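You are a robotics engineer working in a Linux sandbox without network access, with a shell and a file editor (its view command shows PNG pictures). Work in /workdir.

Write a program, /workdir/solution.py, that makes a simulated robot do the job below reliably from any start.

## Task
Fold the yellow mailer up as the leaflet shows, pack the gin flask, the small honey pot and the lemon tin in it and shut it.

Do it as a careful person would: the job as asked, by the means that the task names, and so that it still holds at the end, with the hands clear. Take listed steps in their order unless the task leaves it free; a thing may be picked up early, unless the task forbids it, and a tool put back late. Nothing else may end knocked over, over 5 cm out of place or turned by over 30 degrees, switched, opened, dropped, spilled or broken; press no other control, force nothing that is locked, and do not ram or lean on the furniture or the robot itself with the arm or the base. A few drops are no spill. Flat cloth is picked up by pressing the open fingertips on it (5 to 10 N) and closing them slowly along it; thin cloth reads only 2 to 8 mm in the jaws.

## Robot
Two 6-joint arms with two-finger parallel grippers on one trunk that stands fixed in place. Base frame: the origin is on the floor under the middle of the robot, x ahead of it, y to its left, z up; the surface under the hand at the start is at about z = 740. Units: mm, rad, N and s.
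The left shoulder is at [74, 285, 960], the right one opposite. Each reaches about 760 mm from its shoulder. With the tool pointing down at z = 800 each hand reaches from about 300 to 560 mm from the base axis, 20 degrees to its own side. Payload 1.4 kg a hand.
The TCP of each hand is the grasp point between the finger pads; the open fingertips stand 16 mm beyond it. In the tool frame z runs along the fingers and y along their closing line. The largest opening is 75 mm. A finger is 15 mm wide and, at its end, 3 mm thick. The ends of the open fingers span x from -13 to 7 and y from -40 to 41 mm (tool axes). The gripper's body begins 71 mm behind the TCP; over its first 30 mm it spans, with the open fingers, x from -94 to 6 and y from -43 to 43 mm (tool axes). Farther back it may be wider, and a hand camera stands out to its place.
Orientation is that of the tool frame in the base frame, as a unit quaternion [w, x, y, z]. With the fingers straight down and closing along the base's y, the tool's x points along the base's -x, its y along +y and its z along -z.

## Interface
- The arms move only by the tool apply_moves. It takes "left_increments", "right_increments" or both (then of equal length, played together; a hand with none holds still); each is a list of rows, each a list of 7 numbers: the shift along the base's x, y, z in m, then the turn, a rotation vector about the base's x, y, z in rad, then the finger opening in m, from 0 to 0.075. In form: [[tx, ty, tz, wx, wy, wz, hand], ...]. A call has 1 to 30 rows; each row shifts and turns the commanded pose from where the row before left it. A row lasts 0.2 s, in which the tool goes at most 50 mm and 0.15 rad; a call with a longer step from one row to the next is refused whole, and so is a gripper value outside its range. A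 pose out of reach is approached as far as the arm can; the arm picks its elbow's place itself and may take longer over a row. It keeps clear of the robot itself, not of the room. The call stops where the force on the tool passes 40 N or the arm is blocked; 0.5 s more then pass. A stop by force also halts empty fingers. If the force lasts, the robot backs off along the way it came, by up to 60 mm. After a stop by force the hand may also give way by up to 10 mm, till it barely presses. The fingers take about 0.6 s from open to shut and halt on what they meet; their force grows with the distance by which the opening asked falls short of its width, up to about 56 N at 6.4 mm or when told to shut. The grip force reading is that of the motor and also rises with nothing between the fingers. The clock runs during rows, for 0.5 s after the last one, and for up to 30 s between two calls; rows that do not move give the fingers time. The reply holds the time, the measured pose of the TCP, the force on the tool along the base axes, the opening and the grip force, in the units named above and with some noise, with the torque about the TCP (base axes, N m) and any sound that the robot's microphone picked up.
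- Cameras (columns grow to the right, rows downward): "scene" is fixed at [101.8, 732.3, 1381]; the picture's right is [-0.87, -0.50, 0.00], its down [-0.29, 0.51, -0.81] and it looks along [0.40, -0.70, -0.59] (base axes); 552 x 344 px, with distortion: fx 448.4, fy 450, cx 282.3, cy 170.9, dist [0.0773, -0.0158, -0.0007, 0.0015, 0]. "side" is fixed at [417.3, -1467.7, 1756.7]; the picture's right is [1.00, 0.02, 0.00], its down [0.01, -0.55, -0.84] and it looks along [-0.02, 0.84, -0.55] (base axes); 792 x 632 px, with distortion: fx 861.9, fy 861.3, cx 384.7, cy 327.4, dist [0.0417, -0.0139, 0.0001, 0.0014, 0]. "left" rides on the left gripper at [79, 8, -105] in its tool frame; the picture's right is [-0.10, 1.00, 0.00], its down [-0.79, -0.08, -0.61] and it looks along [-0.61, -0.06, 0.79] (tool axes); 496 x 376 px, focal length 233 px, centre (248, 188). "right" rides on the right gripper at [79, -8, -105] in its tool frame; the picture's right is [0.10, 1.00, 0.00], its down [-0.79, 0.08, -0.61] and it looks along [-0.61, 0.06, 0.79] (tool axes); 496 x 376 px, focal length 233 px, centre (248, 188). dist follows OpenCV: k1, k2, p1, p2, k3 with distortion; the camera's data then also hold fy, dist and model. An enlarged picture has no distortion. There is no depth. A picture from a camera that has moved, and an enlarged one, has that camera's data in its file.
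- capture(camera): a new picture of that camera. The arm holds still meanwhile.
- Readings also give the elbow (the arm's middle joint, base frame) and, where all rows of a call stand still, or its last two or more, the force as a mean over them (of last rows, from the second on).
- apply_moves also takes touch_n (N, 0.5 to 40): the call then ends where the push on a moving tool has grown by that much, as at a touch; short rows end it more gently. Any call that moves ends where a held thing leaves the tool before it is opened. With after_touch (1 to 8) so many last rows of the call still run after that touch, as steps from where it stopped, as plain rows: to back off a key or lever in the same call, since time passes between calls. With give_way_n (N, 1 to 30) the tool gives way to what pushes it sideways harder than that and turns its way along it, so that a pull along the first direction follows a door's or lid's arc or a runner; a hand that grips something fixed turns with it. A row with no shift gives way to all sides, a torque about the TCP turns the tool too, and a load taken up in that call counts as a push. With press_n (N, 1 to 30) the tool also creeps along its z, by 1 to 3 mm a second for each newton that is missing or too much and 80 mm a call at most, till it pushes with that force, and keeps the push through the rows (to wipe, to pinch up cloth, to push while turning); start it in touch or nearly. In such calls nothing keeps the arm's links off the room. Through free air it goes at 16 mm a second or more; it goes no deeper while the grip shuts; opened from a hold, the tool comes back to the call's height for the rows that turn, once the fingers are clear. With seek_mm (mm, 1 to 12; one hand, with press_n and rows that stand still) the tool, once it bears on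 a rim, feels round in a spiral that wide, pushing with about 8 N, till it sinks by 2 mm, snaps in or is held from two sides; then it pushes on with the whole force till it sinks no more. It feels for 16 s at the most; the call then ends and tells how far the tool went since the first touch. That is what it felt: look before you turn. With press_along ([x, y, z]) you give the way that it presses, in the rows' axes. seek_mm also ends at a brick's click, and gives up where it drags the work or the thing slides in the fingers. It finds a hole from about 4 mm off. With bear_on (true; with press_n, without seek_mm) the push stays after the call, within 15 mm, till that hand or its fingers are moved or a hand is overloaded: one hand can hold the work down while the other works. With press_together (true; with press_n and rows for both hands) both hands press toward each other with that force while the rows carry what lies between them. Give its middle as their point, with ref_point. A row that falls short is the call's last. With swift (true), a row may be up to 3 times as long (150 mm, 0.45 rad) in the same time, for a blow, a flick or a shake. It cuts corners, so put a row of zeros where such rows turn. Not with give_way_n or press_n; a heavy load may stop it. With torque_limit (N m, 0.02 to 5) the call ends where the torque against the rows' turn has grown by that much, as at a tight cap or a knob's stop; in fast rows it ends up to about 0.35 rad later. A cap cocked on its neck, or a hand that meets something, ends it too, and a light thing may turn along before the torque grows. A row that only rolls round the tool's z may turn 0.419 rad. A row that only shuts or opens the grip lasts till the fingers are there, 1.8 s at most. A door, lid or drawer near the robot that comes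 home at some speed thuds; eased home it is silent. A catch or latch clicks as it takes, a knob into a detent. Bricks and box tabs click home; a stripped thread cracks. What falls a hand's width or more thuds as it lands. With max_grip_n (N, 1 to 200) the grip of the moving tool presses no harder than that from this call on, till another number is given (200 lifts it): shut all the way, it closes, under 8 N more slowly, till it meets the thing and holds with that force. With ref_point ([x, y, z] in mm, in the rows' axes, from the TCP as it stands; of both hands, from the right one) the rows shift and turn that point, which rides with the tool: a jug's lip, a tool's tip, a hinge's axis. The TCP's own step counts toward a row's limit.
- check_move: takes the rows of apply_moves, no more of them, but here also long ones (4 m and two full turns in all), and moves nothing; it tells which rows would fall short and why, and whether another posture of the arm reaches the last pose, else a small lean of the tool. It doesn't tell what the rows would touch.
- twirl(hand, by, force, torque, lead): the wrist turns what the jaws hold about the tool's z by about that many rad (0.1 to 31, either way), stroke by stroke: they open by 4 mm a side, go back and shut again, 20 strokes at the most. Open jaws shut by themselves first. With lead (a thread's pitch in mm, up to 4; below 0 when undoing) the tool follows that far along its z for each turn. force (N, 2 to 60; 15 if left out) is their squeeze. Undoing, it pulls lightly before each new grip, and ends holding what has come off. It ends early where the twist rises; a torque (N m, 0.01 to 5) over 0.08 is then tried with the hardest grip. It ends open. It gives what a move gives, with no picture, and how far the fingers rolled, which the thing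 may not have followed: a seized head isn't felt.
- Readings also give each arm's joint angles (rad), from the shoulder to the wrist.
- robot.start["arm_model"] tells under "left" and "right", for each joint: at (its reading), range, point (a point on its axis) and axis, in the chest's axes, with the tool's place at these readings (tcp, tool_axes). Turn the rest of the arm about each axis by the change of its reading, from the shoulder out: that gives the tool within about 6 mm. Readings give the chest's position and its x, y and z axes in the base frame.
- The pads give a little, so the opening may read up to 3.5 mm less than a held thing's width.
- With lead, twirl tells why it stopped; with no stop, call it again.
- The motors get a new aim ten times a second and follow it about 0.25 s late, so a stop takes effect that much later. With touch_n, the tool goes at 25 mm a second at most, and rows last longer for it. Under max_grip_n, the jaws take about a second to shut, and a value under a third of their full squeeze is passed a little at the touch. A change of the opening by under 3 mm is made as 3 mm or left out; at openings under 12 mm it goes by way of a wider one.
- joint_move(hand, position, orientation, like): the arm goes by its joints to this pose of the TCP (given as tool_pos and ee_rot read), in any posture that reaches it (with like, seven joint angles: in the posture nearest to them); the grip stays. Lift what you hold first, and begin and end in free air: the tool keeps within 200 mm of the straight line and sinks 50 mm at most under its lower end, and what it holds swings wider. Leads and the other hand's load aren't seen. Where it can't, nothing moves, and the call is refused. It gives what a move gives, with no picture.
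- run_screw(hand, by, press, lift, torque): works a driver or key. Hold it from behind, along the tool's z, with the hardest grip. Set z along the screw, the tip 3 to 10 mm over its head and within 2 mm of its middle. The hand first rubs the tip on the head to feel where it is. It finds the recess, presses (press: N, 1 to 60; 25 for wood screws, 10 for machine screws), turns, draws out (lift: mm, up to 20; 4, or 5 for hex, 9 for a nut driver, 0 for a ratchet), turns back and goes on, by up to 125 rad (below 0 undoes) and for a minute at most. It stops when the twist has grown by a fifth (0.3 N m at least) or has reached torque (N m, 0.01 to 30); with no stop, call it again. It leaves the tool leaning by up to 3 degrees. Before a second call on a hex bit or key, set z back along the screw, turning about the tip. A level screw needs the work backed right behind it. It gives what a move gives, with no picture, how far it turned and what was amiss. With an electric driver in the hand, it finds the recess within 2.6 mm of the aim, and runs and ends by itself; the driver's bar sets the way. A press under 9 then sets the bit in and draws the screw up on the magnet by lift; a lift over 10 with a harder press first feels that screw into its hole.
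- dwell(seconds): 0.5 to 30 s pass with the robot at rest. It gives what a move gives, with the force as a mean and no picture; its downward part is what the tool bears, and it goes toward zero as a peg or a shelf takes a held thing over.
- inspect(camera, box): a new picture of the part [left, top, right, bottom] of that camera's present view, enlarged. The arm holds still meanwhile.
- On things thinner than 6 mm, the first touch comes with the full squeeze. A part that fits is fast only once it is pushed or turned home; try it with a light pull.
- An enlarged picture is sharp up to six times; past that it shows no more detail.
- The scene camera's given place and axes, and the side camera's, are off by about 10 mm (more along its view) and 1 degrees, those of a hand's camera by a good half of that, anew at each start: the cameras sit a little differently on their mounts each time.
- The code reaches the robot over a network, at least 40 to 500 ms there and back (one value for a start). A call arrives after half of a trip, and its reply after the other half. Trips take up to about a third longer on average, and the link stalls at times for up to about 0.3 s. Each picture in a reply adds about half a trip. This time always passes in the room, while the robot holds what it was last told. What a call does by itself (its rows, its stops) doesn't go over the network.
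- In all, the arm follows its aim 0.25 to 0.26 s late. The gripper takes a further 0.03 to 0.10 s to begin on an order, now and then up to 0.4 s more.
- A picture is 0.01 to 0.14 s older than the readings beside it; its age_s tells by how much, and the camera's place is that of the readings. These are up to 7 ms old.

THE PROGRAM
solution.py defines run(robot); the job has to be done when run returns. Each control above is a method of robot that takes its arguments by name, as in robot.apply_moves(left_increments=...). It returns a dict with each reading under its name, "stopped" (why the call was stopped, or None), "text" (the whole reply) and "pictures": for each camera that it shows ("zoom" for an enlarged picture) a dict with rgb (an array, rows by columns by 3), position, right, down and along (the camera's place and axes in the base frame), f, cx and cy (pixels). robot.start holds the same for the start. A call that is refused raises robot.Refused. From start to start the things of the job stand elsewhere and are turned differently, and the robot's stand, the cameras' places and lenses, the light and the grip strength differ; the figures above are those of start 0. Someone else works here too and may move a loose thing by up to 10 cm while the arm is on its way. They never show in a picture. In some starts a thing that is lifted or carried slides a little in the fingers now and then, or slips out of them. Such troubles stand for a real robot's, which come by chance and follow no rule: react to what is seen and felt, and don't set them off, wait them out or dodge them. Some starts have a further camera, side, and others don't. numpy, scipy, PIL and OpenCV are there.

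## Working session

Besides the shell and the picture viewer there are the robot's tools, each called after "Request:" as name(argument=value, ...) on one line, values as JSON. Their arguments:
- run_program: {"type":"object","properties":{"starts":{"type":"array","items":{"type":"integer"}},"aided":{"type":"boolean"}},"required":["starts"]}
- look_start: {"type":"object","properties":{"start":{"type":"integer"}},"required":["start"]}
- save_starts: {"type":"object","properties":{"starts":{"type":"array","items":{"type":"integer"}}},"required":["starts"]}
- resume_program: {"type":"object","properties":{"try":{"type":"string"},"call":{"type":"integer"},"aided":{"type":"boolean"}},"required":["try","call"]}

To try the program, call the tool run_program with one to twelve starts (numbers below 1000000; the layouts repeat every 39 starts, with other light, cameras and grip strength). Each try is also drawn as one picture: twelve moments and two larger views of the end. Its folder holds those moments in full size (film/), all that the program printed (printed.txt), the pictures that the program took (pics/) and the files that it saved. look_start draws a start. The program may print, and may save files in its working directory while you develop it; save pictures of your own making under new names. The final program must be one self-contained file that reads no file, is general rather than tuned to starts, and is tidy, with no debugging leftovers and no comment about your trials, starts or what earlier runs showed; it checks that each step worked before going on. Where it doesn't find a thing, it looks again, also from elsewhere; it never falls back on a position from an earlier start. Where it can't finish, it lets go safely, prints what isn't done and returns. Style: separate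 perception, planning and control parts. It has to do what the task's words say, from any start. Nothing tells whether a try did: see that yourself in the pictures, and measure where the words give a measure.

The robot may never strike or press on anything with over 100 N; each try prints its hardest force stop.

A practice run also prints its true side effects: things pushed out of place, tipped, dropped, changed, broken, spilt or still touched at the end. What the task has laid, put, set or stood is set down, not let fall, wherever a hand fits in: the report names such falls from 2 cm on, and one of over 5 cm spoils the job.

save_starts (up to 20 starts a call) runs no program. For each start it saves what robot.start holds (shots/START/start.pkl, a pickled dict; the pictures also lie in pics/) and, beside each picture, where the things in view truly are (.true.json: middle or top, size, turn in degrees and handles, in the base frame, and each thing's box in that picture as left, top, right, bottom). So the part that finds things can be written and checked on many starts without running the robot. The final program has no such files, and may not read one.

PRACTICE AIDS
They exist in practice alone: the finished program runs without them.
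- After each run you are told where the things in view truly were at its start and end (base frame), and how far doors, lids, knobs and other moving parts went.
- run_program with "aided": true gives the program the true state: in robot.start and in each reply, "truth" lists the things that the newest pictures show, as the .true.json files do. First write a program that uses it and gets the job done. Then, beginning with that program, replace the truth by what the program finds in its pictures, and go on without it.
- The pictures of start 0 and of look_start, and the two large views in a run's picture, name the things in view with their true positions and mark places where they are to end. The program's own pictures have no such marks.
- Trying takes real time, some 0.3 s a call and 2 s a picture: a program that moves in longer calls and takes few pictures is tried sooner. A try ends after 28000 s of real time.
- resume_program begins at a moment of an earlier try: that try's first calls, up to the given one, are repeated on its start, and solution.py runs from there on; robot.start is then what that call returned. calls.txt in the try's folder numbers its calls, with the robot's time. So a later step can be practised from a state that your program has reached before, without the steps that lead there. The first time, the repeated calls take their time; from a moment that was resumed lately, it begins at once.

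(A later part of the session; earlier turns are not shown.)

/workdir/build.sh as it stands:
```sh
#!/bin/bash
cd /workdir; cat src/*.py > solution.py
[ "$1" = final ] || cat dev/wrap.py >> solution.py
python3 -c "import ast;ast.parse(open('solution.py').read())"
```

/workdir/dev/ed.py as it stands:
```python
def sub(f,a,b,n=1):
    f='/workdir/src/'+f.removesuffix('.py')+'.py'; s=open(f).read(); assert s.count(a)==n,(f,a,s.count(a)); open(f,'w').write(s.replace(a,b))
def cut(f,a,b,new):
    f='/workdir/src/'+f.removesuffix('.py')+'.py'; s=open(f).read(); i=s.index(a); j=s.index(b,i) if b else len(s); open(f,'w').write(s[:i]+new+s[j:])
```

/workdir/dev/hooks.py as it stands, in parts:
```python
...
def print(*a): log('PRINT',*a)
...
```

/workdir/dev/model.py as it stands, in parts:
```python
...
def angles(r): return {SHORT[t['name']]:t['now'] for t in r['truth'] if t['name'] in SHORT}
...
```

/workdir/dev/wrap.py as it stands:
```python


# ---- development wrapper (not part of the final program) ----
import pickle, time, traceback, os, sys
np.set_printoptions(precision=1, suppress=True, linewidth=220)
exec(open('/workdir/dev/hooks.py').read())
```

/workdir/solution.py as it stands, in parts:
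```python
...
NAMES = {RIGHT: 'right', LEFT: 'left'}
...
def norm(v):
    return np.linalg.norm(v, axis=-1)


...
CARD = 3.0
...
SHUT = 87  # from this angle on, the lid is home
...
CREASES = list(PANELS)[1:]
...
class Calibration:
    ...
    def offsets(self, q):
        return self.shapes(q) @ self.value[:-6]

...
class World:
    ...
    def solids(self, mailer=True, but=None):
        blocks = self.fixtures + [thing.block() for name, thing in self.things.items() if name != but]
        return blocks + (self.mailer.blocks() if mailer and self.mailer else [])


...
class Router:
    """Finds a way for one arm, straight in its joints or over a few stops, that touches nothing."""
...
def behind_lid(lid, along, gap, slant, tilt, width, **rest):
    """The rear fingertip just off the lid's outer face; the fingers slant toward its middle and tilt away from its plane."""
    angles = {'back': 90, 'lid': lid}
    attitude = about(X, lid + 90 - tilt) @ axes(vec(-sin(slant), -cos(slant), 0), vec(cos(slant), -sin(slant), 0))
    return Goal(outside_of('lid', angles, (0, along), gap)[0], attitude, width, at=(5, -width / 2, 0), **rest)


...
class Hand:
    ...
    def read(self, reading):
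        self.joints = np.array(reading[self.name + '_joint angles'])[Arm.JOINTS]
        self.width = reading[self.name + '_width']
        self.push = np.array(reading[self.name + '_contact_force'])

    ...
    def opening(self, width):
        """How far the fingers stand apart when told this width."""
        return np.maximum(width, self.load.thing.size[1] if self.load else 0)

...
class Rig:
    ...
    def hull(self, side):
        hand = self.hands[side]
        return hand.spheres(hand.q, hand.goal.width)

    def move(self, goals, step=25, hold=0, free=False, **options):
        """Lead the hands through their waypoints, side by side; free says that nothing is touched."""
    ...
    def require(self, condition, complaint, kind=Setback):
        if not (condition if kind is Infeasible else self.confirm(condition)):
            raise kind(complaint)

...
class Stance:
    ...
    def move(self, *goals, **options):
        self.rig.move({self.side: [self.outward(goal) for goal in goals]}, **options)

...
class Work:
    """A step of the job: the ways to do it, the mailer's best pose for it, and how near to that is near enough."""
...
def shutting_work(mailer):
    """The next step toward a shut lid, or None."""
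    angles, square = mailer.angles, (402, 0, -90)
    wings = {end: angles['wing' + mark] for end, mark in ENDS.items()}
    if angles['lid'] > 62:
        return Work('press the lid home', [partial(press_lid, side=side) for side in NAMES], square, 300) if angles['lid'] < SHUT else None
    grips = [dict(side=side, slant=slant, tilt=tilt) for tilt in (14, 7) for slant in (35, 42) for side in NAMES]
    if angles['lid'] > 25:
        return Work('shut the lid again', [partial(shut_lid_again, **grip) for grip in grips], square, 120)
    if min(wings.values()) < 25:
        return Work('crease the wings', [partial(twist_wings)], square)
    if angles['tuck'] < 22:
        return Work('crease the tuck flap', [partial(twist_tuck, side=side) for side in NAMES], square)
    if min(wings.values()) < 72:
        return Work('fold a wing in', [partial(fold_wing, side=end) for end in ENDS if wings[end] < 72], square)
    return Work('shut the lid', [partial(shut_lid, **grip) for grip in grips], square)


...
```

```bash
cd /workdir; for s in 224 228 229; do echo == $s; grep -n -B4 -A9 "PRINT Setback" runs/162_start$s/log.txt | cut -c1-170 | sed 's/front=.*iL=[0-9]*//' | head -34; done
```

```text
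== 224
123-  391 v82 look drag r q0.63/155 d[-1.7  0.2 -0.2] tip[0. 0. 0.] err[-2.5 -2.7  0.6] 
124- 397 v84 STOCK q0.98 [396.   2. -46.] err[-1.6 -0.4  0.1]  | lid=0 tuck=-0 wR=0 wL=1 
125-397 DO pack_flask s=-1 g=[ 0 10] 0.1s
126-406 STOP in row 6 (left hand): the held thing left the tool; the commanded p [] stow:2399<pack_flask:2420
127:PRINT Setback while trying to pack the flask: stopped in row 6 (left hand): the held thing left the tool; the commanded pose is now the measured one.
128-   at ['pack_flask:2420', 'stow:2399', 'approach:1837', 'stand_off:1847'] 
129- 424 v91 STOCK q0.98 [397.   3. -46.] err[-1.6  0.1  0.2]  | lid=0 tuck=-0 wR=0 wL=1 
130-424 DO pack_flask s=-1 g=[ 0 10] 0.1s
131-  435 v93 look stow l q0.44/36 d[ 1.  -0.3 -0. ] tip[0. 0. 0.] err[-0.6 -0.2  0.2] 
132- 450 v95 STOCK q0.98 [394.   1. -44.] err[-1.9  0.8  0.3]  | lid=-1 tuck=-0 wR=0 wL=1 flask[-12.  -1.  12.]y-0
133-450 DO make_room s=-1 p=10 0.0s
134-  453 v96 look make_room l q0.79/43 d[ 0.8 -2.4 -0.1] tip[0. 0. 0.] err[-1.1 -1.6  0.2] 
135- 463 v98 STOCK q0.98 [394.   1. -44.] err[-2.   0.9  0.3]  | lid=-1 tuck=-0 wR=0 wL=1 flask[-13.  24.  12.]y-0
136-463 DO slide_by_side s=-1 e=-1 p=46 p=[ 395.    0. -120.] 0.2s
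== 228
127-  398 v88 look drag r q0.89/133 d[0.8 0.8 0. ] tip[0. 0. 0.] err[-0.5 -2.5  0.5] 
128- 404 v90 STOCK q0.98 [396.  -0. 314.] err[-0.1 -2.5 -0.6]  | lid=0 tuck=-0 wR=-1 wL=0 
129-404 DO pack_flask s=-1 g=[180   0] 0.1s
130-411 STOP in row 2 (left hand): the held thing left the tool; the commanded p [] pick:2018<pack_flask:2418
131:PRINT Setback while trying to pack the flask: stopped in row 2 (left hand): the held thing left the tool; the commanded pose is now the measured one.
132-   at ['pack_flask:2418', 'pick:2018', 'move:1535', 'play:66'] 
133- 445 v105 STOCK q0.97 [396.  -0. 314.] err[-0.1 -2.7 -0.8]  | lid=0 tuck=-0 wR=-1 wL=0 
134-445 DO pack_flask s=-1 g=[180   0] 0.1s
135-  456 v107 look stow l q0.35/14 d[-0.  -0.1 -0.3] tip[0. 0. 0.] err[-0.1 -2.8 -1. ] 
136- 485 v117 STOCK q0.98 [397.  -0. 314.] err[ 0.3 -2.3 -0.2]  | lid=0 tuck=-0 wR=-1 wL=0 flask[11. -3. 12.]y180
137-485 DO make_room s=-1 p=10 0.0s
138-  489 v118 look make_room l q0.86/50 d[ 1.1 -1.  -0. ] tip[-0.4  0.2  0.3] err[ 1.4 -3.3 -0.1] 
139- 498 v120 STOCK q0.97 [397.  -1. 314.] err[ 0.3 -2.8 -0.4]  | lid=0 tuck=-0 wR=-1 wL=0 flask[13. 23. 12.]y177
140-498 DO slide_by_side s=-1 e=-1 p=46 p=[395.   0. 240.] 0.2s
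--
146-  530 v127 look stow r q0.99/222 d[-0.2 -0.2 -0.1] tip[ 0.1  0.1 -0.3] err[ 3.5  0.6 -0.2] tuck=7/-0
147- 543 v129 STOCK q0.88 [398.   4. 238.] err[ 3.9  1.1 -0.1] tuck=8/-0 wR=4/-1 | lid=0 tuck=-0 wR=-1 wL=0 flask[13. 25. 12.]y179 pot[ 37. -22.  18.]
148-543 DO pack_round s=1 n=tin g=[15. 26.] 0.1s
149-550 STOP in row 3 (right hand): the force on the tool passed its limit at 40 [] pick:2014<pack_round:2454
150:PRINT Setback while trying to pack the tin: stopped in row 3 (right hand): the force on the tool passed its limit at 40 N.
151-   at ['pack_round:2454', 'pick:2014', 'move:1535', 'play:66'] 
152- 561 v132 STOCK q0.91 [398.   5. 238.] err[ 3.5  0.5 -0. ] tuck=8/-0 wR=4/-1 | lid=0 tuck=-0 wR=-1 wL=0 flask[13. 25. 12.]y179 pot[ 37. -22.  18.]
153-561 DO pack_round s=1 n=tin g=[15. 26.] 0.1s
154-  576 v134 look stow r q0.94/163 d[-1.1  0.1 -0.2] tip[0.2 0.2 0.1] err[ 2.4  0.6 -0.2] tuck=8/-0
155- 595 v136 STOCK q0.92 [399.   6. 238.] err[3.5 1.3 0.1] tuck=9/-0 | lid=0 tuck=-0 wR=-1 wL=0 flask[14. 26. 12.]y180 pot[ 38. -21.  18.] tin[-45. -10.  10.]
156-595 DO slide_by_side s=-1 e=-1 p=46 p=[402.   0. 270.] 0.1s
157-  599 v137 look pinch_side l q0.81/216 d[-3.  -0.8 -0.8] tip[0.5 0.4 0.1] err[ 0.4  0.5 -0.5] tuck=9/-0
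158-  605 v138 look drag l q0.53/160 d[ 9.1 -2.3  0.5] tip[0. 0. 0.] err[7.4 0.7 1.4] 
159-  607 v139 look drag l q0.54/160 d[ 2.4 -1.2 -0.1] tip[0. 0. 0.] err[ 7.7 -1.5  0.9] 
== 229
120-  384 v80 look drag r q0.80/159 d[ 1.1 -1.   0.2] tip[0. 0. 0.] err[-1.5 -1.7  0.1] 
121- 390 v82 STOCK q0.98 [395.   1. -45.] err[-2.   0.7 -0. ]  | lid=-0 tuck=-0 wR=-1 wL=0 
122-390 DO pack_flask s=-1 g=[ 0 10] 0.1s
123-400 STOP in row 5 (left hand): the held thing left the tool; the commanded p [] stow:2399<pack_flask:2420
124:PRINT Setback while trying to pack the flask: stopped in row 5 (left hand): the held thing left the tool; the commanded pose is now the measured one.
125-   at ['pack_flask:2420', 'stow:2399', 'approach:1837', 'stand_off:1847'] 
126- 418 v89 STOCK q0.98 [395.   1. -45.] err[-2.   0.7  0.1]  | lid=-0 tuck=-0 wR=-1 wL=0 
127-418 DO pack_flask s=-1 g=[ 0 10] 0.1s
128-  430 v91 look stow l q0.89/79 d[ 2.3 -0.2  0.4] tip[-0.6  0.3  0.1] err[0.4 0.5 0.5] 
129- 445 v93 STOCK q0.97 [395.   0. -45.] err[-2.5  0.   0. ]  | lid=-0 tuck=-0 wR=-1 wL=0 flask[-11.  -2.  12.]y-0
130-445 DO make_room s=-1 p=10 0.0s
131-  448 v94 look make_room l q0.70/69 d[ 3.4 -2.2  0.1] tip[0. 0. 0.] err[ 0.9 -2.2  0.1] 
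132- 457 v96 STOCK q0.98 [395.   0. -45.] err[-2.3 -0.2 -0.1]  | lid=-0 tuck=-0 wR=-1 wL=0 flask[-12.  23.  12.]y3
133-457 DO slide_by_side s=1 e=-1 p=46 p=[ 395.    0. -120.] 0.2s
```

```bash
cd /workdir; grep -n -B5 -A4 "PRINT Setback" runs/162_start219/log.txt | cut -c1-190 | head -40; cat src/72_things.py src/78_pack.py
```

```text
52- 272 v70 STOCK q0.99 [ 412. -126.  -90.] err[-1.5 -1.3  0.3] tR=26/6 iR=0/22 | front=46 feR=90 beR=90 tR=6 iR=22 feL=89 beL=97 tL=11 iL=3 
53-272 DO lock_first_side s=-1 s=[(44, 26), (48, 60), (52, 90)] g=[55 25] 0.3s
54-  275 v71 look pinch_ear r q0.94/134 d[ 1.4 -0.3  0.4] tip[-0.5  0.  -0.4] err[-0.2 -1.6  0.8] tR=27/6 iR=0/22
55-  282 v72 look relay r q0.93/98 d[ 1.4 -1.9  0.1] tip[0. 0. 0.] err[-1.7 -3.4  0. ] tR=28/6 iR=0/22
56-  285 v73 look pinch_ear l q0.93/113 d[ 1.6  3.6 -0.6] tip[-0.9 -0.6 -0.6] err[-0.1  0.2 -0.5] tR=28/6 iR=0/22
57:PRINT Setback while trying to lock the first side: the left hand cannot reach.
58-   at ['lock_first_side:2346', 'stand_walls:2198', 'relay:2174', 'pinch_ear:2115'] front=46 back=26 feR=90 beR=90 tR=6 iR=22 feL=89 beL=96 tL=11 iL=3
59- 296 v75 STOCK q0.85 [ 414. -129.  -89.] err[-1.7 -0.4 -0. ] front=53/45 feR=84/89 tR=30/6 iR=0/22 tL=20/11 | front=45 back=8 feR=89 beR=90 tR=6 iR=22 feL=89 beL=96 tL=11 iL=3 
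60-296 DO slide_by_ear s=1 e=1 f=1 w=1 p=10 p=[ 390. -100.  -90.] 0.3s
61-  300 v76 look pinch_ear r q0.95/132 d[ 1.2 -0.5  0.4] tip[-0.5  0.  -0.1] err[-0.5 -0.9  0.4] front=53/45 back=-1/8 feR=84/89 tR=33/6 iR=0/22
--
66-  324 v81 look relay l q0.92/118 d[ 2.5 -1.7 -0.6] tip[0. 0. 0.] err[-3.5 -2.2 -1. ] front=53/45 tL=17/11
67-  327 v82 look pinch_ear r q0.89/104 d[0.4 0.7 0.9] tip[-0.1 -0.1  0. ] err[-3.1 -1.5  0. ] feR=78/89 tL=17/11
68-  334 v83 look relay r q0.87/70 d[ 0.7 -3.2 -0.1] tip[0. 0. 0.] err[-2.4 -4.7  0.6] feR=78/89 tR=27/6 tL=17/11
69-  336 v84 look pinch_ear l q0.88/106 d[ 0.3  2.7 -1.3] tip[-0.1 -0.4  0.1] err[-2.1 -2.  -0.7] feR=78/89 tR=27/6
70-  343 v85 look stand_wall r q0.89/87 d[-0.7  0.1  0.9] tip[ 0.4 -0.1 -0.3] err[-2.9 -2.   0.3] feR=78/89
71:PRINT Setback while trying to lock the first side: the right hand cannot reach.
72-   at ['lock_first_side:2346', 'stand_walls:2201', 'approach:1840', 'stand_off:1848'] front=45 back=61 feR=89 beR=90 tR=6 iR=22 feL=89 beL=90 tL=11 iL=3
73- 354 v87 STOCK q0.63 [ 391. -108.  -91.] err[-1.5 -8.2 -0.1] feR=78/89 tR=44/6 iR=0/22 tL=31/11 | front=45 back=29 feR=89 beR=90 tR=6 iR=22 feL=89 beL=90 tL=11 iL=3 
74-354 DO lock_first_side s=-1 s=[(44, 26), (48, 60), (52, 90)] g=[55 25] 0.3s
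75-  357 v88 look pinch_ear r q0.92/131 d[1.1 0.5 0.4] tip[-0.3 -0.  -0.1] err[-0.4 -7.7  0.3] back=-1/29 feR=78/89 tR=48/6 iR=0/22

# ======================================================================================
# Skills: handling the things
# ======================================================================================

GRIP_FORCE = {'flask': 35, 'pot': 22, 'tin': 22}


def pick(rig, side, name, yaw, pitch):
    """Take a thing from the counter and lift it a little."""
    world, hand = rig.world, rig.hands[side]
    for _ in range(3):
        rig.travel(side, grasp_of(world.things[name], yaw, pitch).back(65).moved(2.5 * max(0, pitch - 22) * Z))
        if rig.spot(side, name) < 12:
            break
    thing = world.things[name]
    grasp = grasp_of(thing, yaw, pitch)
    if pitch > 22:
        rig.travel(side, grasp.back(65))
    rig.move({side: grasp.back(32)}, free=True)
    rig.settle(side)
    rig.keep_clear(side, [grasp.back(distance) for distance in (24, 12, 0)], world.solids(but=name))
    rig.move({side: grasp}, step=12)
    rig.move({side: Goal(width=0)}, hold=5, max_grip_n=GRIP_FORCE[name])
    rig.require(abs(hand.width + 1 - thing.size[1]) < 4.5, f'the fingers missed the {name}')
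    hand.load = Load(world.things.pop(name), *rig.pose(side))
    rig.move({side: hand.goal.moved(20 * Z)}, step=10)


def set_down(rig, side, foot, turn):
    """Carry the held thing low over the counter and set it down with its foot at this place."""
    hand = rig.hands[side]
    load, goal = hand.load, Goal(foot, turn, 0, at=hand.load.foot)
    rig.travel(side, goal.moved(20 * Z))
    rig.settle(side, 3)
    rig.move({side: goal.moved(-Z)}, step=5, hold=1)
    hand.load = None
    rig.move({side: Goal(width=min(OPEN, load.thing.size[1] + 20))}, hold=3)
    rig.move({side: hand.goal.back(55)})


def park(rig, side, name, grip, target, yaw):
    """Move a thing to another place on the counter."""
    pick(rig, side, name, *grip)
    set_down(rig, side, target.foot, grasp_of(target, yaw, grip[1]).turn)
    rig.world.things[name] = target


def put_back(rig, side):
    """Return the held thing to where it was taken from."""
    load = rig.hands[side].load
    set_down(rig, side, load.thing.foot, load.turn)
    rig.world.things[load.thing.name] = load.thing


# ======================================================================================
# Skills: packing
# ======================================================================================

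PACKING_PITCHES = {'flask': (10, 0, 20), 'pot': (21,), 'tin': (26,)}


def stow(stance, turn, way):
    """Lower the held thing into the mailer, its foot along these points, and let go of it."""
    hand, name = stance.hand, stance.hand.load.thing.name
    goals = [Goal(point, turn, 0, at=hand.load.foot) for point in way]
    stance.approach(lambda: goals[0])
    stance.keep_clear(goals, ('lid', 'tuck', 'wing'), fingers=False)
    stance.keep_clear(goals, ('inner', 'top'))
    for goal in goals[1:]:
        stance.move(goal, step=8)
        if stance.lag()[2] < -13:
            stance.move(goals[0], step=10)
            raise Setback(f'the {name} does not get down to the floor of the mailer')
    stance.rig.require(hand.holds(), f'the {name} slipped out of the fingers')
    width, hand.load = hand.load.thing.size[1] + 10, None
    stance.rig.world.packed[name] = vec(way[-1][0] * stance.end, way[-1][1])
    stance.move(Goal(goals[-1].place - stance.lag() * (0.7, 0.7, 0), at=goals[-1].at))
    stance.move(Goal(width=width), hold=3)
    stance.move(stance.now.moved((-0.1 * way[-1][0], -5, 72)), step=15)


def pack_flask(rig, side, grip):
    """Lay the flask along the middle of the floor, with room beside its cap."""
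    rest(rig, -side)
    pick(rig, side, 'flask', *grip)
    x = 10.5 if grip[0] == 0 else -15 - 0.3 * grip[1]
    stow(Stance(rig, side), facing(90, grip[1], -4), [(x, -7, 72), (x, -3, 30), (x, -2, 12), (x, -2, 1)])


def make_room(rig, side, pitch):
    """Put the fingers between the flask and the front wall and spread them, which slides the flask to the back."""
    stance, x = Stance(rig, side), rig.world.packed['flask'][0]
    entry = Goal((1.35 * x * side, -27, 75), facing(90, pitch, 10), 0)
    stance.approach(lambda: entry)
    stance.keep_clear([entry, entry.moved((0, 5, -63), width=30)], ('lid', 'tuck', 'wing', 'inner', 'top'))
    stance.move(entry.moved((0, -9, -43)), entry.moved((0, -9, -63)), step=8)
    blocked = stance.lag()[2] < -7
    if not blocked:
        stance.move(*[entry.moved((0, -9 + 13.5 * share, -63), width=30 * share) for share in np.linspace(0.2, 1, 5)], hold=2)
        rig.world.packed['flask'] = vec(x, 25)
    stance.move(entry.moved((0, -3, -60), width=0), entry, step=12)
    rig.require(not blocked, 'there is no gap before the flask')


def draw_back(stance, x):
    """Bear on the tin with shut fingers and draw it deeper into the nook, where no finger fits beside it."""
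    def aim(y, z, **rest):
        return Goal((x, y, z), width=0, at=5 * X, **rest)

    stance.move(aim(-27, 50), aim(-27, 30), step=10, hold=2, free=True)
    for _ in range(2):
        stance.move(aim(-27, 20), Goal(force=-2 * Z), aim(-18, 20, force=(0, 1, -2)), step=3, hold=1)
        stance.move(aim(-18, 33, force=Y), aim(-27, 33, force=NO_FORCE), step=5)
    stance.move(aim(-27, 80), step=15)


def pack_round(rig, side, name, grip):
    """Stand the pot close before the flask's body, or lay the tin in the nook by its cap: the tuck flap needs room at the front."""
    stance, body = Stance(rig, side), np.sign(rig.world.packed['flask'][0]) * side
    rest(rig, -side)
    pick(rig, side, name, *grip)
    if name == 'pot':
        roll, way = 0, [(35, -24, 72), (35, -27, 36), (35, -27, 14), (35, -24, 4), (35, -18, 0.5)]
    else:
        roll, way = 9 * body, [(-42, -22, 72), (-43, -21, 38), (-44, -21, 16), (-45, -19, 7), (-47, -16, 4)]
    stow(stance, leaning(grip[1], roll), [(x * body, y, z) for x, y, z in way])
    if name == 'tin':
        draw_back(stance, -46 * body)
```

```bash
cd /workdir; ./build.sh final; python3 - <<'E'
import ast,re,collections
s=open('solution.py').read(); t=ast.parse(s)
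names=collections.Counter(re.findall(r'[A-Za-z_][A-Za-z_0-9]*',s))
defs=[]
for n in ast.walk(t):
    if isinstance(n,(ast.FunctionDef,ast.ClassDef)): defs.append(n.name)
    if isinstance(n,ast.Assign):
        for x in ast.walk(n):
            if isinstance(x,ast.Name) and isinstance(x.ctx,ast.Store): defs.append(x.id)
            if isinstance(x,ast.Attribute) and isinstance(x.ctx,ast.Store): defs.append(x.attr)
print('once:',[d for d in set(defs) if names[d]<2])
for f in ast.walk(t):
    if isinstance(f,ast.FunctionDef):
        st={x.id for x in ast.walk(f) if isinstance(x,ast.Name) and isinstance(x.ctx,ast.Store)}|{a.arg for a in f.args.args}
        ld={x.id for x in ast.walk(f) if isinstance(x,ast.Name) and isinstance(x.ctx,ast.Load)}
        u=st-ld-{'_','self'}
        if u: print(f.name,u)
d=collections.Counter(n.name for n in t.body if isinstance(n,(ast.FunctionDef,ast.ClassDef))); print([k for k,v in d.items() if v>1])
print('long',[(i+1,len(l)) for i,l in enumerate(s.split('\n')) if len(l)>140]); print(len(s.split('\n')))
print([l for l in s.split('\n') if '#' in l and not l.startswith('# ===')])
print(re.findall(r'.*(?:trial|start \d|run \d|debug|open\(|truth|TODO).*',s))
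E
python3 -m pyflakes solution.py 2>&1 | head
```

```text
once: ['EARS', '__post_init__']
route {'start', 'router'}
play {'hold', 'free', 'options'}
settle {'tolerance', 'side'}
look {'unsure', 'shift', 'free', 'side'}
spot {'name', 'side'}
confirm {'condition'}
[]
long [(1616, 158), (2605, 147), (2606, 146)]
2880
['# Models: geometry', '# Models: the robot', '# Models: the mailer and the things that go in it', 'SPRUNG = 46  # where a wall that was folded square comes to rest by itself', 'LEANING = 82  # where it comes to rest with an ear in a side wall that has only caught', 'SHUT = 87  # from this angle on, the lid is home', "ROLLED = {'outer': 50, 'top': 45, 'inner': 60}  # a side wall that was rolled over the ears and has sprung open", "CAUGHT = {'outer': 90, 'top': 74, 'inner': 105}  # one whose tabs have entered their slots without clicking", '# Perception: cameras and their calibration', '# Perception: fitting the mailer to pictures', '# Perception: following the mailer as it is folded', '# Perception: the counter, the leaflet and the things to pack', '# Planning: what stands where, and free ways between', '# Planning: where to lay the mailer and the things', '# Planning: hand poses on the mailer, in its frame and for its right end', '# Control', '# Skills: looking round', '# Skills: handling the things', '# Skills: creasing the flat blank and sliding it', '# Skills: standing the walls and locking the sides', 'EASING = (10, 0), (10, 11), (7.5, 13), (7.5, 16), (6, 15)  # grip and weight; a tight grip clamps the inner wall to the ears', '# Skills: packing', '# Skills: creasing the wings and the tuck flap, and shutting the lid', '# The job']
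[]
python3.13: No module named pyflakes
```

```bash
cd /workdir; cat src/10_geometry.py | head -48; sed -n 237,296p src/60_control.py; cat src/70_survey.py
```

```text
"""Fold the yellow mailer, pack the gin flask, the honey pot and the lemon tin, and shut it.

The file has five parts: models, perception, planning, control, and the skills that make the job.
Lengths are in mm, forces in N, joint angles in rad and all other angles in degrees.
"""
import collections
import contextlib
import copy
import itertools
from dataclasses import dataclass, field, replace
from functools import partial

import cv2
import numpy as np
from scipy.spatial.transform import Rotation

# ======================================================================================
# Models: geometry
# ======================================================================================

TABLE = 740.0
X, Y, Z = np.eye(3)
RIGHT, LEFT = 1, -1
NAMES = {RIGHT: 'right', LEFT: 'left'}


class Setback(Exception):
    """A step did not go as planned; the job looks again and carries on from what it finds."""


class Infeasible(Setback):
    """A move is out of reach or would hit something."""


def vec(*values):
    return np.array(values, float)


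def norm(v):
    return np.linalg.norm(v, axis=-1)


def unit(v):
    v = np.asarray(v, float)
    return v / np.maximum(norm(v), 1e-9)[..., None]


def sin(degrees):
    def look(self, side, unsure, shift=3., free=False):
        """Bring what is known of the mailer up to date; unsure gives the creases that may be far off.

        A free hand that sees the mailer well refines its calibration too.
        """
        mailer, hand, view = self.world.mailer, self.hands[side], self.view(side)
        doubt = {**doubts(mailer, shift), **unsure}
        fit = Fit(mailer, doubt, [view])
        self.require(fit.found > min(0.35 * fit.expected, 20 + 0.16 * fit.expected) or fit.expected < 25, 'the mailer is not as expected')
        if free and fit.quality > 0.7 and fit.found > 40:
            before = hand.true_joints()
            fit = Fit(mailer, doubt, [view], learn=True)
            fit.teach()
            hand.q = hand.q + hand.true_joints() - before
            hand.goal = Goal(*hand.arm.pose(hand.q)).after(hand.goal)
        self.world.mailer = fit.mailer

    def choose(self, side, options):
        """See which of these sets of crease angles the mailer has."""
        mailer = self.world.mailer
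        self.expect(mailer.bent(options[explained(mailer, options, [self.view(side)]).argmax()]))

    def pose(self, side):
        """Where a hand truly is."""
        return self.hands[side].pose()

    def expect(self, mailer):
        self.world.mailer = mailer

    def confirm(self, condition):
        return condition

    def require(self, condition, complaint, kind=Setback):
        if not (condition if kind is Infeasible else self.confirm(condition)):
            raise kind(complaint)

    def spot(self, side, name):
        """Look closely at a thing that a hand is about to take; tells how far it is from where it was."""
        world, view = self.world, self.view(side)
        thing, colours = world.things.pop(name), Colours(view, world)
        found = polish(thing, [colours])
        if norm(found.foot - thing.foot) > 8 or colours.match(found)[0] < 0.5:
            found = find_things(world.unpacked(), [view], world).get(name)
        moved = norm(found.foot - thing.foot) if found else np.inf
        self.require(moved < (140 if found and colours.frames(found) else 20), f'the {name} is not where it was')
        world.things[name] = found
        return moved

    def keep_clear(self, side, goals, blocks, fingers=True):
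        """Make sure that at these waypoints the arm touches none of the blocks, with its fingers or apart from them."""
        hand = self.hands[side]
        goals = [goal.after(hand.goal) for goal in goals]
        q, _ = hand.arm.solve(np.array([goal.place for goal in goals]), np.array([goal.turn for goal in goals]))
        parts = fingers | ~FINGER
        gaps = clearance(hand.spheres(q, [goal.width for goal in goals])[:, parts], RADII[parts], blocks)
        self.require(gaps.min() > self.GAP + self.SPARE / 3, 'the hand has no room', Infeasible)


class Rehearsal(Rig):
    """Goes through a skill without moving, to learn whether it can be done and what room it takes.

# ======================================================================================
# Skills: looking round
# ======================================================================================

def rest(rig, side):
    rig.travel(side, resting(side))


def sweep_counter(rig, yaw=0):
    """Views that together cover the whole counter."""
    views = []
    for side in (LEFT, RIGHT):
        for place, pitch in (((290, 250, 930), -14), ((340, 270, 1000), 26)):
            with contextlib.suppress(Infeasible):
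                rig.travel(side, Goal(vec(*place) * [1, -side, 1], tool(side * yaw, pitch), OPEN))
                views.append(rig.view(side))
    return views


def circle_blank(rig, side):
    """Views of the flat blank from postures as unlike each other as can be."""
    arm, views = ARMS[side], []
    places, turns = viewpoints(arm, rig.world.mailer.centre, attitudes(side, 0, 15), (230, 300))
    q, room = arm.solve(places, turns)
    clear = (places + turns @ arm.camera[0])[:, 0] > TRUNK.half[0] - 40
    q = q[(room > 0.12) & clear & (rig.router(side, OPEN).gaps(q) > 30)]
    stops = [rig.hands[side].q]
    for _ in range(7 * bool(len(q))):
        stops.append(q[norm(q[:, None] - stops).min(1).argmax()])
    del stops[0]
    while stops:
        stop = stops.pop(int(norm(stops - rig.hands[side].q).argmin()))
        with contextlib.suppress(Infeasible):
            rig.travel(side, Goal(*arm.pose(stop), (OPEN, 40)[len(views) % 2]))
            views.append(rig.view(side))
    rest(rig, side)
    return views


def survey(rig):
    """Find the blank, calibrate both arms on it, and find all else on the counter."""
    world = rig.world
    world.fixtures = [leaflet_block(410, -60, 0, 900), Block('unseen', vec(500, 0, TABLE), vec(400, 900, 50))]
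    first = [rig.view(side, rig.robot.start['pictures'][name]) for side, name in NAMES.items()]
    for yaw in (0, 20, -20):
        wide, first = first + sweep_counter(rig, yaw), []
        world.mailer, _ = search_mailer(Mailer(400, 0, 0), wide, (220, 260, 180))
        mailer = calibrate(world.mailer, wide + circle_blank(rig, LEFT) + circle_blank(rig, RIGHT))
        if mailer:
            break
    rig.require(mailer, 'the flat mailer was not found')
    for hand in rig.hands.values():
        hand.rebase(OPEN)
    world.mailer, world.counter = mailer, find_counter(wide)
    leaflet = find_leaflet(mailer, wide) or find_leaflet(mailer, sweep_counter(rig, -20))
    world.fixtures = wall_blocks(world.counter[1]) + [leaflet] * bool(leaflet)
    world.things = find_things(SIZES, wide, world)
    seek_things(rig)


def seek_things(rig):
    """Look all over the counter for the things whose place is not known."""
    world = rig.world
    for yaw in (0, 25, -25):
        if any(name not in world.things for name in world.unpacked()):
            world.things = find_things(world.unpacked(), sweep_counter(rig, yaw), world)


def step_back(rig, side):
    """Bring a hand to its own side of the mailer, where it sees all of it."""
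    arm, centre = ARMS[side], rig.world.mailer.centre
    places, turns = viewpoints(arm, centre + 20 * Z, attitudes(side, 62, 25), (400, 440))
    q, room = arm.solve(places, turns)
    aside = (side * (centre[1] - places[:, 1]) > 130) & ((places + turns @ arm.camera[0])[:, 0] > TRUNK.half[0] - 30)
    for k in np.flatnonzero((room > 0.1) & aside & (rig.router(side, OPEN).gaps(q) > 30))[:4]:
        with contextlib.suppress(Infeasible):
            return rig.travel(side, Goal(places[k], turns[k], OPEN))
    rest(rig, side)


def take_stock(rig):
    """Step back with both hands and see how the mailer and the things stand."""
    world = rig.world
    try:
        step_back(rig, RIGHT)
        step_back(rig, LEFT)
    except Infeasible:
        step_back(rig, LEFT)
        step_back(rig, RIGHT)
    views = [rig.view(side) for side in NAMES]
    for view in views:
        view.discount(world.solids(mailer=False))
    fit = reconstruct(world.mailer, views)
    world.mailer = fit.mailer
    colours = [Colours(view, world) for view in views]
    for name, thing in list(world.things.items()):
        if any(c.misses(thing) for c in colours) and max(c.match(thing)[0] for c in colours) < 0.4:
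            del world.things[name]
    seek_things(rig)
    for name, spot in world.slipped.items():
        if name not in world.things and len(world.mailer.locked) == 2 and all(np.abs(spot) < (95, 60)):
            world.packed[name] = spot
    world.slipped = {}
```

```bash
cd /workdir; grep -n "EARS" src/*.py | cut -c1-200; awk 'length>135 {print FILENAME":"FNR": "$0}' src/*.py; cat src/76_walls.py
```

```text
src/30_mailer.py:48:EARS = [name for name in CREASES if 'ear' in name]
src/60_control.py:133:         return Router(hand.arm, hand.calibration.offsets(hand.q), hand.opening(width), self.world.solids(), self.hull(-side), hand.load)
src/60_control.py:197:         pressed = ('force' in stop or 'blocked' in stop) and not free and any(norm(goals.get(side, hand.goal).force) > 4 for side, hand in self.hands.items())
src/60_control.py:245:         self.require(fit.found > min(0.35 * fit.expected, 20 + 0.16 * fit.expected) or fit.expected < 25, 'the mailer is not as expected')
src/80_lid.py:144:     for keys in (((76, 42, 35, 3), (77, 52, 44, 3.5), (78, 62, 56, 3.5)), ((82, 70, 60, 4), (86, 78, 60, 4)), ((90, 84, 60, 6), (92, 86, 60, 10))):
src/80_lid.py:145:         worker.move(*[behind_lid(lid, 184, CARD / 2, slant, tilt, width, force=-weight * Z) for lid, tilt, width, weight in keys], step=5, hold=2)
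src/90_job.py:77:         return Work('press the lid home', [partial(press_lid, side=side) for side in NAMES], square, 300) if angles['lid'] < SHUT else None
src/90_job.py:100:         return [partial(slide, side=side, end=end, pitch=pitch) for pitch in (46, 35, 20) for side, end in sides if end in mailer.locked]

# ======================================================================================
# Skills: standing the walls and locking the sides
# ======================================================================================

FRONT_STROKES = ([(-20, 46), (-14, 94)], [(-8, 46), (-4, 94)], [(-14, 28), (-6, 61), (-4, 94)], [(-24, 28), (-16, 61), (-12, 94)])
BACK_STROKES = ([(44, 26), (48, 60), (52, 90)], [(45, 43), (52, 90)])
FRONT_GRIPS = (55, 25), (55, 42), (28, 42)
SPLAY = 9
EASING = (10, 0), (10, 11), (7.5, 13), (7.5, 16), (6, 15)  # grip and weight; a tight grip clamps the inner wall to the ears


def swing_wall(stance, wall, to, weight, splay=0.):
    """Turn a wall about its crease by the ear that the hand holds; splay turns the ear outward meanwhile."""
    start, rise = stance.now, stance.angle(WALLS[wall])
    hinge = vec(90, 54 * wall, 0), vec(0, cos(rise), wall * sin(rise))
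    shares = np.linspace(0, 1, int(abs(to - rise) / 6) + 2)[1:]
    stance.move(*[start.swung(*hinge, splay * min(2 * share, 1)).swung(hinge[0], wall * X, share * (to - rise), force=-weight * Z)
                  for share in shares], step=10)
    stance.expect({WALLS[wall]: to, WALLS[wall] + ' ear': 90 - splay})


def relay(stance, wall, strokes, **last_grip):
    """Raise a wall by its ears in strokes (the hand's pitch and the wall's angle at the end), the hands taking turns.

    The given stance makes the last grip; its stroke is left to the caller.
    """
    strokes = [(pitch, to) for pitch, to in strokes[:-1] if to > stance.angle(WALLS[wall]) + 8] + strokes[-1:]
    turns, before = (stance, Stance(stance.rig, -stance.side)), None
    for left, (pitch, to) in zip(range(len(strokes) - 1, -1, -1), strokes):
        swing = to - stance.angle(WALLS[wall])
        pinch_ear(turns[left % 2], wall, pitch - wall * swing, 1 if before else 3, **({} if left else last_grip))
        if before:
            before.release(28, 48)
        if left:
            before = turns[left % 2]
            swing_wall(before, wall, to, 4)
            before.look({WALLS[wall]: 1}, shift=(3, 8))


def crease_front_wall(rig, side, strokes):
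    """Fold the front wall right up and let it spring back half way."""
    stance = Stance(rig, side)
    relay(stance, -1, strokes)
    swing_wall(stance, -1, 94, 5)
    swing_wall(stance, -1, 58, 0)
    stance.release(28, 55)
    stance.expect({'front': SPRUNG})


def stand_walls(worker, holder, strokes, grip):
    """Stand both walls up. The holder ends holding a back ear, and the front wall's ear wedged beside it.

    Pressed down too hard, the back wall leans in, and the side wall's top would land on it.
    """
    relay(holder, 1, strokes, along=17.5, up=24.5)
    start, rise = holder.now, holder.angle('back')
    for weight in (11, 7, 9):
        worker.approach(lambda: on_front_wall(worker.angle('front'), *grip, 30).back(32), {'front': 5, 'back': 0.5})
        worker.move(on_front_wall(worker.angle('front'), *grip), step=12)
        worker.pinch(0.8, 5.5, 'the front wall')
        worker.move(*[on_front_wall(angle, *grip) for angle in np.linspace(worker.angle('front'), 89, 7)[1:]], step=8)
        worker.expect({'front': 90})
        swing_wall(holder, 1, 89, weight - 2, SPLAY)
        holder.move(Goal(force=-weight * Z))
        holder.expect({'back': 88})
        worker.release(40, 40)
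        worker.look({'front': 12})
        if worker.rig.confirm(worker.angle('front') > 80 and worker.angle('back') < 90.9):
            return
        worker.move(worker.now.back(30))
        holder.move(replace(start, width=0, force=NO_FORCE), step=6)
        holder.expect({'back': rise, 'back ear': 90, 'front': 48})
    raise Setback('the walls did not stand upright')


def crease_side(worker):
    """Stand the outer wall up and bend its top over, from under the inner wall; let it spring back."""
    def step(outer, top, inner, radius, roll):
        place, direction = on_inner_wall(outer, top, inner, radius)
        return outer_tip_at(place, roll, 44), direction

    worker.approach(lambda: outer_tip_at((232, 0, 34), 42, 44), shift=1.5, exact=False)
    worker.move(outer_tip_at((226, 0, 5), 42, 44), free=True)
    worker.rig.settle(worker.side)
    worker.move(outer_tip_at((208, 0, 5), 42, 44), step(0, 14, 0, 42, 42)[0], step=6)
    rising = [(0, 14, 0, 42, 42), (10, 36, 3, 39, 42), (45, 42, 6, 36, 35), (90, 48, 8, 36, 25), (92, 92, 10, 36, 15)]
    worker.follow([step(*key) for key in between(rising, (1, 2, 2, 2))], 0.3)
    falling = between([(92, 90, 10, 36, 15), (42, 35, 0, 36, 35)], [6])
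    worker.move(*[step(*key)[0] for key in falling], Goal(force=NO_FORCE), step=15)
    worker.move(worker.now.back(45))
    worker.expect({'outer': 46, 'top': 45, 'inner': 3})


def roll_side(worker):
    """With a finger on either side, roll the inner wall over the ears.

    One that has been rolled before hangs over them, so the outer wall is first pushed upright with the jaws wide open.
    """
    def inside(*shape):
        return on_inner_wall(*shape, 2.5)[0]

    def lead(*shape, **rest):
        return astride_wall(inside(*shape, 34) + (48, 0, -34), inside(*shape, 34), **rest)

    def shape():
        return vec(*map(worker.angle, ('outer', 'top', 'inner')))

    unsure = dict(outer=7, top=9, inner=7)
    if worker.angle('inner') < 25:
        worker.approach(lambda: lead(*shape() - (10, 8, 4)).moved(30 * Z), unsure, 1, exact=False)
        worker.move(lead(*shape() - (10, 8, 4)), free=True)
        worker.rig.settle(worker.side)
        worker.move(*[lead(*key, force=(-1, 0, -1)) for key in between([shape(), (88, 80, max(6, shape()[2]))], [3])], step=6)
    else:
        worker.approach(lambda: outer_tip_at((168, 0, 66), 40, OPEN), unsure, 1)
        worker.move(outer_tip_at((142, 0, 28), 40, OPEN), step=8)
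        worker.follow([(outer_tip_at((x, 0, 28), 40, OPEN), -X) for x in (120, 108, 100, 95)], 1, 7, 2)
        worker.move(astride_wall((95, 0, 28), inside(90, 62, 62, 35), force=(-1, 0, -2)), step=6)
    rolling = [(32, 3, 85, 6, 26), (32, 5, 97, 8, 24), (28, 3, 97, 25, 32), (26, 2, 97, 40, 40), (22, 2, 95, 58, 43)]
    for height, weight, *key in rolling:
        if key[1] >= min(shape()[2], 58):
            worker.move(astride_wall((95, 0, height), inside(90, *key), force=(-1, 0, -weight)), step=6)
    worker.expect(ROLLED)
    worker.rig.require(norm(worker.lag()) < 20, 'the inner wall did not roll over')


def astride_side(height, width):
    return outer_tip_at((97, 0, height), -5, width, force=NO_FORCE)


def bear_down(worker, steps):
    """Push down, with one grip and weight after another, until the tabs click."""
    for grip, weight in steps:
        if not worker.rig.confirm('click' in worker.rig.heard):
            worker.move(Goal(force=-weight * Z), hold=3, max_grip_n=grip)
    worker.move(Goal(force=NO_FORCE), hold=1)


def squeeze_side(worker, steps):
    """Squeeze the two walls together and drag the inner one down by these steps."""
    worker.move(astride_side(20, 26), hold=2)
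    worker.move(astride_side(20, 14), hold=1)
    worker.move(Goal(width=0), hold=3)
    bear_down(worker, steps)
    worker.move(Goal(width=26), hold=3, max_grip_n=200)
    worker.move(Goal((90, -10, 45), facing(0, 30), 26), Goal((90, -10, 78)))


def press_top(worker):
    """Lay the fingers across a side wall whose tabs have only caught, and press on it."""
    def aim(height):
        return Goal((87, 0, height), facing(yaw, 48), 24, at=(6, 0, -14))

    for yaw in (65, 45, 90, 25):
        with contextlib.suppress(Infeasible):
            worker.approach(lambda: aim(90))
            worker.move(aim(61), step=8)
            bear_down(worker, [(200, weight) for weight in (7, 12, 17, 22)])
            return worker.move(aim(90))


def close_side(worker):
    """Do what is left to do of one side wall; tells whether it clicked home."""
    rig, locked = worker.rig, worker.rig.world.mailer.locked
    if worker.angle('outer') < 25:
        crease_side(worker)
    rig.heard = ''
    for _ in range(2):
        if worker.angle('outer') < 80:
            roll_side(worker)
        else:
            worker.approach(lambda: astride_side(78, 26))
        squeeze_side(worker, EASING)
        if not rig.confirm('click' in rig.heard):
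            worker.move(Goal((90, -10, 100)))
            worker.choose(CAUGHT, ROLLED)
            if worker.angle('outer') > 80:
                press_top(worker)
        if rig.confirm('click' in rig.heard):
            rig.expect(replace(rig.world.mailer, locked=(*locked, worker.end)))
            worker.expect(LOCKED)
            return True
    return False


def free_side(rig, side):
    """Squeeze a side wall whose tabs have only caught, which lifts them out, and let it spring open."""
    worker = Stance(rig, side)
    rest(rig, -side)
    worker.approach(lambda: astride_side(78, 26))
    squeeze_side(worker, ())
    worker.expect({**ROLLED, 'front': SPRUNG, 'back': SPRUNG})


def pinch_side(holder, pitch=46):
    holder.approach(lambda: Goal((90, -12, 36), facing(0, pitch), 30).back(45))
    holder.move(Goal((90, -12, 36)), step=12)
    holder.pinch(6, 12, 'a side wall')


def lock_first_side(rig, side, strokes, grip):
    worker, holder = Stance(rig, side), Stance(rig, -side)
    stand_walls(worker, holder, strokes, grip)
    clicked = close_side(worker)
    holder.move(holder.now.swung(vec(90, 54, 0), Z, -SPLAY - 3, force=NO_FORCE), step=5)
    holder.expect({'back ear': 90})
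    holder.release(18, 48)
    if not clicked:
        worker.expect(dict.fromkeys(WALLS.values(), LEANING if worker.angle('outer') > 80 else SPRUNG))
    rig.require(clicked, 'the tabs did not click')


def lock_second_side(rig, side):
    worker, holder = Stance(rig, side), Stance(rig, -side)
    pinch_side(holder)
    holder.move(Goal(force=-5 * Z))
    if worker.angle('outer') < 25:
        worker.approach(lambda: Goal((115, -20, 60), leaning(25, 35), 0), shift=1.5, exact=False)
        pokes = [(x, y, 28) for y in (-20, 18) for x in (110, 80, 110)]
        worker.move(*map(Goal, pokes), Goal((125, 0, 60)), step=12)
    clicked = close_side(worker)
    holder.release(30, 50)
    rig.require(clicked, 'the tabs did not click')


def slide_by_front(rig, side, end, pitch, poses):
    stance, grip = Stance(rig, side, end), Goal((52, -54, 46), facing(90, pitch), 26)
    rest(rig, -side)
    stance.approach(lambda: grip.back(45))
    stance.move(grip, step=12)
    stance.pinch(0.8, 5.5, 'the front wall')
    drag(stance, poses)
    stance.release(20, 45)


def slide_by_side(rig, side, end, pitch, poses):
    stance = Stance(rig, side, end)
    rest(rig, -side)
    pinch_side(stance, pitch)
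    drag(stance, poses)
    stance.release(30, 45)
```

```bash
cd /workdir; cat > /tmp/e2.py <<'E'
exec(open('/workdir/dev/ed.py').read())
sub('30_mailer',"EARS = [name for name in CREASES if 'ear' in name]\n","")
sub('60_control',"""        return Router(hand.arm, hand.calibration.offsets(hand.q), hand.opening(width), self.world.solids(), self.hull(-side), hand.load)
""","""        offsets = hand.calibration.offsets(hand.q)
        return Router(hand.arm, offsets, hand.opening(width), self.world.solids(), self.hull(-side), hand.load)
""")
sub('60_control',"""        pressed = ('force' in stop or 'blocked' in stop) and not free and any(norm(goals.get(side, hand.goal).force) > 4 for side, hand in self.hands.items())
""","""        pushing = not free and any(norm(goals.get(side, hand.goal).force) > 4 for side, hand in self.hands.items())
        pressed = pushing and ('force' in stop or 'blocked' in stop)
""")
sub('60_control',"""        self.require(fit.found > min(0.35 * fit.expected, 20 + 0.16 * fit.expected) or fit.expected < 25, 'the mailer is not as expected')
""","""        enough = min(0.35 * fit.expected, 20 + 0.16 * fit.expected)
        self.require(fit.found > enough or fit.expected < 25, 'the mailer is not as expected')
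""")
sub('80_lid',"""    for keys in (((76, 42, 35, 3), (77, 52, 44, 3.5), (78, 62, 56, 3.5)), ((82, 70, 60, 4), (86, 78, 60, 4)), ((90, 84, 60, 6), (92, 86, 60, 10))):
        worker.move(*[behind_lid(lid, 184, CARD / 2, slant, tilt, width, force=-weight * Z) for lid, tilt, width, weight in keys], step=5, hold=2)
""","""    stages = (((76, 42, 35, 3), (77, 52, 44, 3.5), (78, 62, 56, 3.5)),
              ((82, 70, 60, 4), (86, 78, 60, 4)),
              ((90, 84, 60, 6), (92, 86, 60, 10)))
    for keys in stages:
        worker.move(*[behind_lid(lid, 184, CARD / 2, slant, tilt, width, force=-weight * Z) for lid, tilt, width, weight in keys],
                    step=5, hold=2)
""")
sub('90_job',"""    if angles['lid'] > 62:
        return Work('press the lid home', [partial(press_lid, side=side) for side in NAMES], square, 300) if angles['lid'] < SHUT else None
""","""    if angles['lid'] >= SHUT:
        return None
    if angles['lid'] > 62:
        return Work('press the lid home', [partial(press_lid, side=side) for side in NAMES], square, 300)
""")
sub('90_job',"""        return [partial(slide, side=side, end=end, pitch=pitch) for pitch in (46, 35, 20) for side, end in sides if end in mailer.locked]
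""","""        return [partial(slide, side=side, end=end, pitch=pitch)
                for pitch in (46, 35, 20) for side, end in sides if end in mailer.locked]
""")
E
python3 /tmp/e2.py; grep -n EARS dev/*.py | head -3; ./build.sh final; OMP_NUM_THREADS=1 timeout 500 python3 dev/sim.py q 35 37 2>&1 | tail -3 | cut -c1-200; ./build.sh final; tail -3 solution.py; md5sum solution.py
```

```text
35 rows 6323 cpu 25 n 27 slides 7 parks 2 [402. -25. -90.] 
37 rows 5587 cpu 3 n 22 slides 4 parks 0 [402.   0. -90.] 
                break
    undone = left_undone(rig.world)
    print('Not done: ' + ', '.join(undone) + '.' if undone else 'The mailer is folded, packed and shut.')
5b385497ab667c8be9911a77f10dae69  solution.py
```

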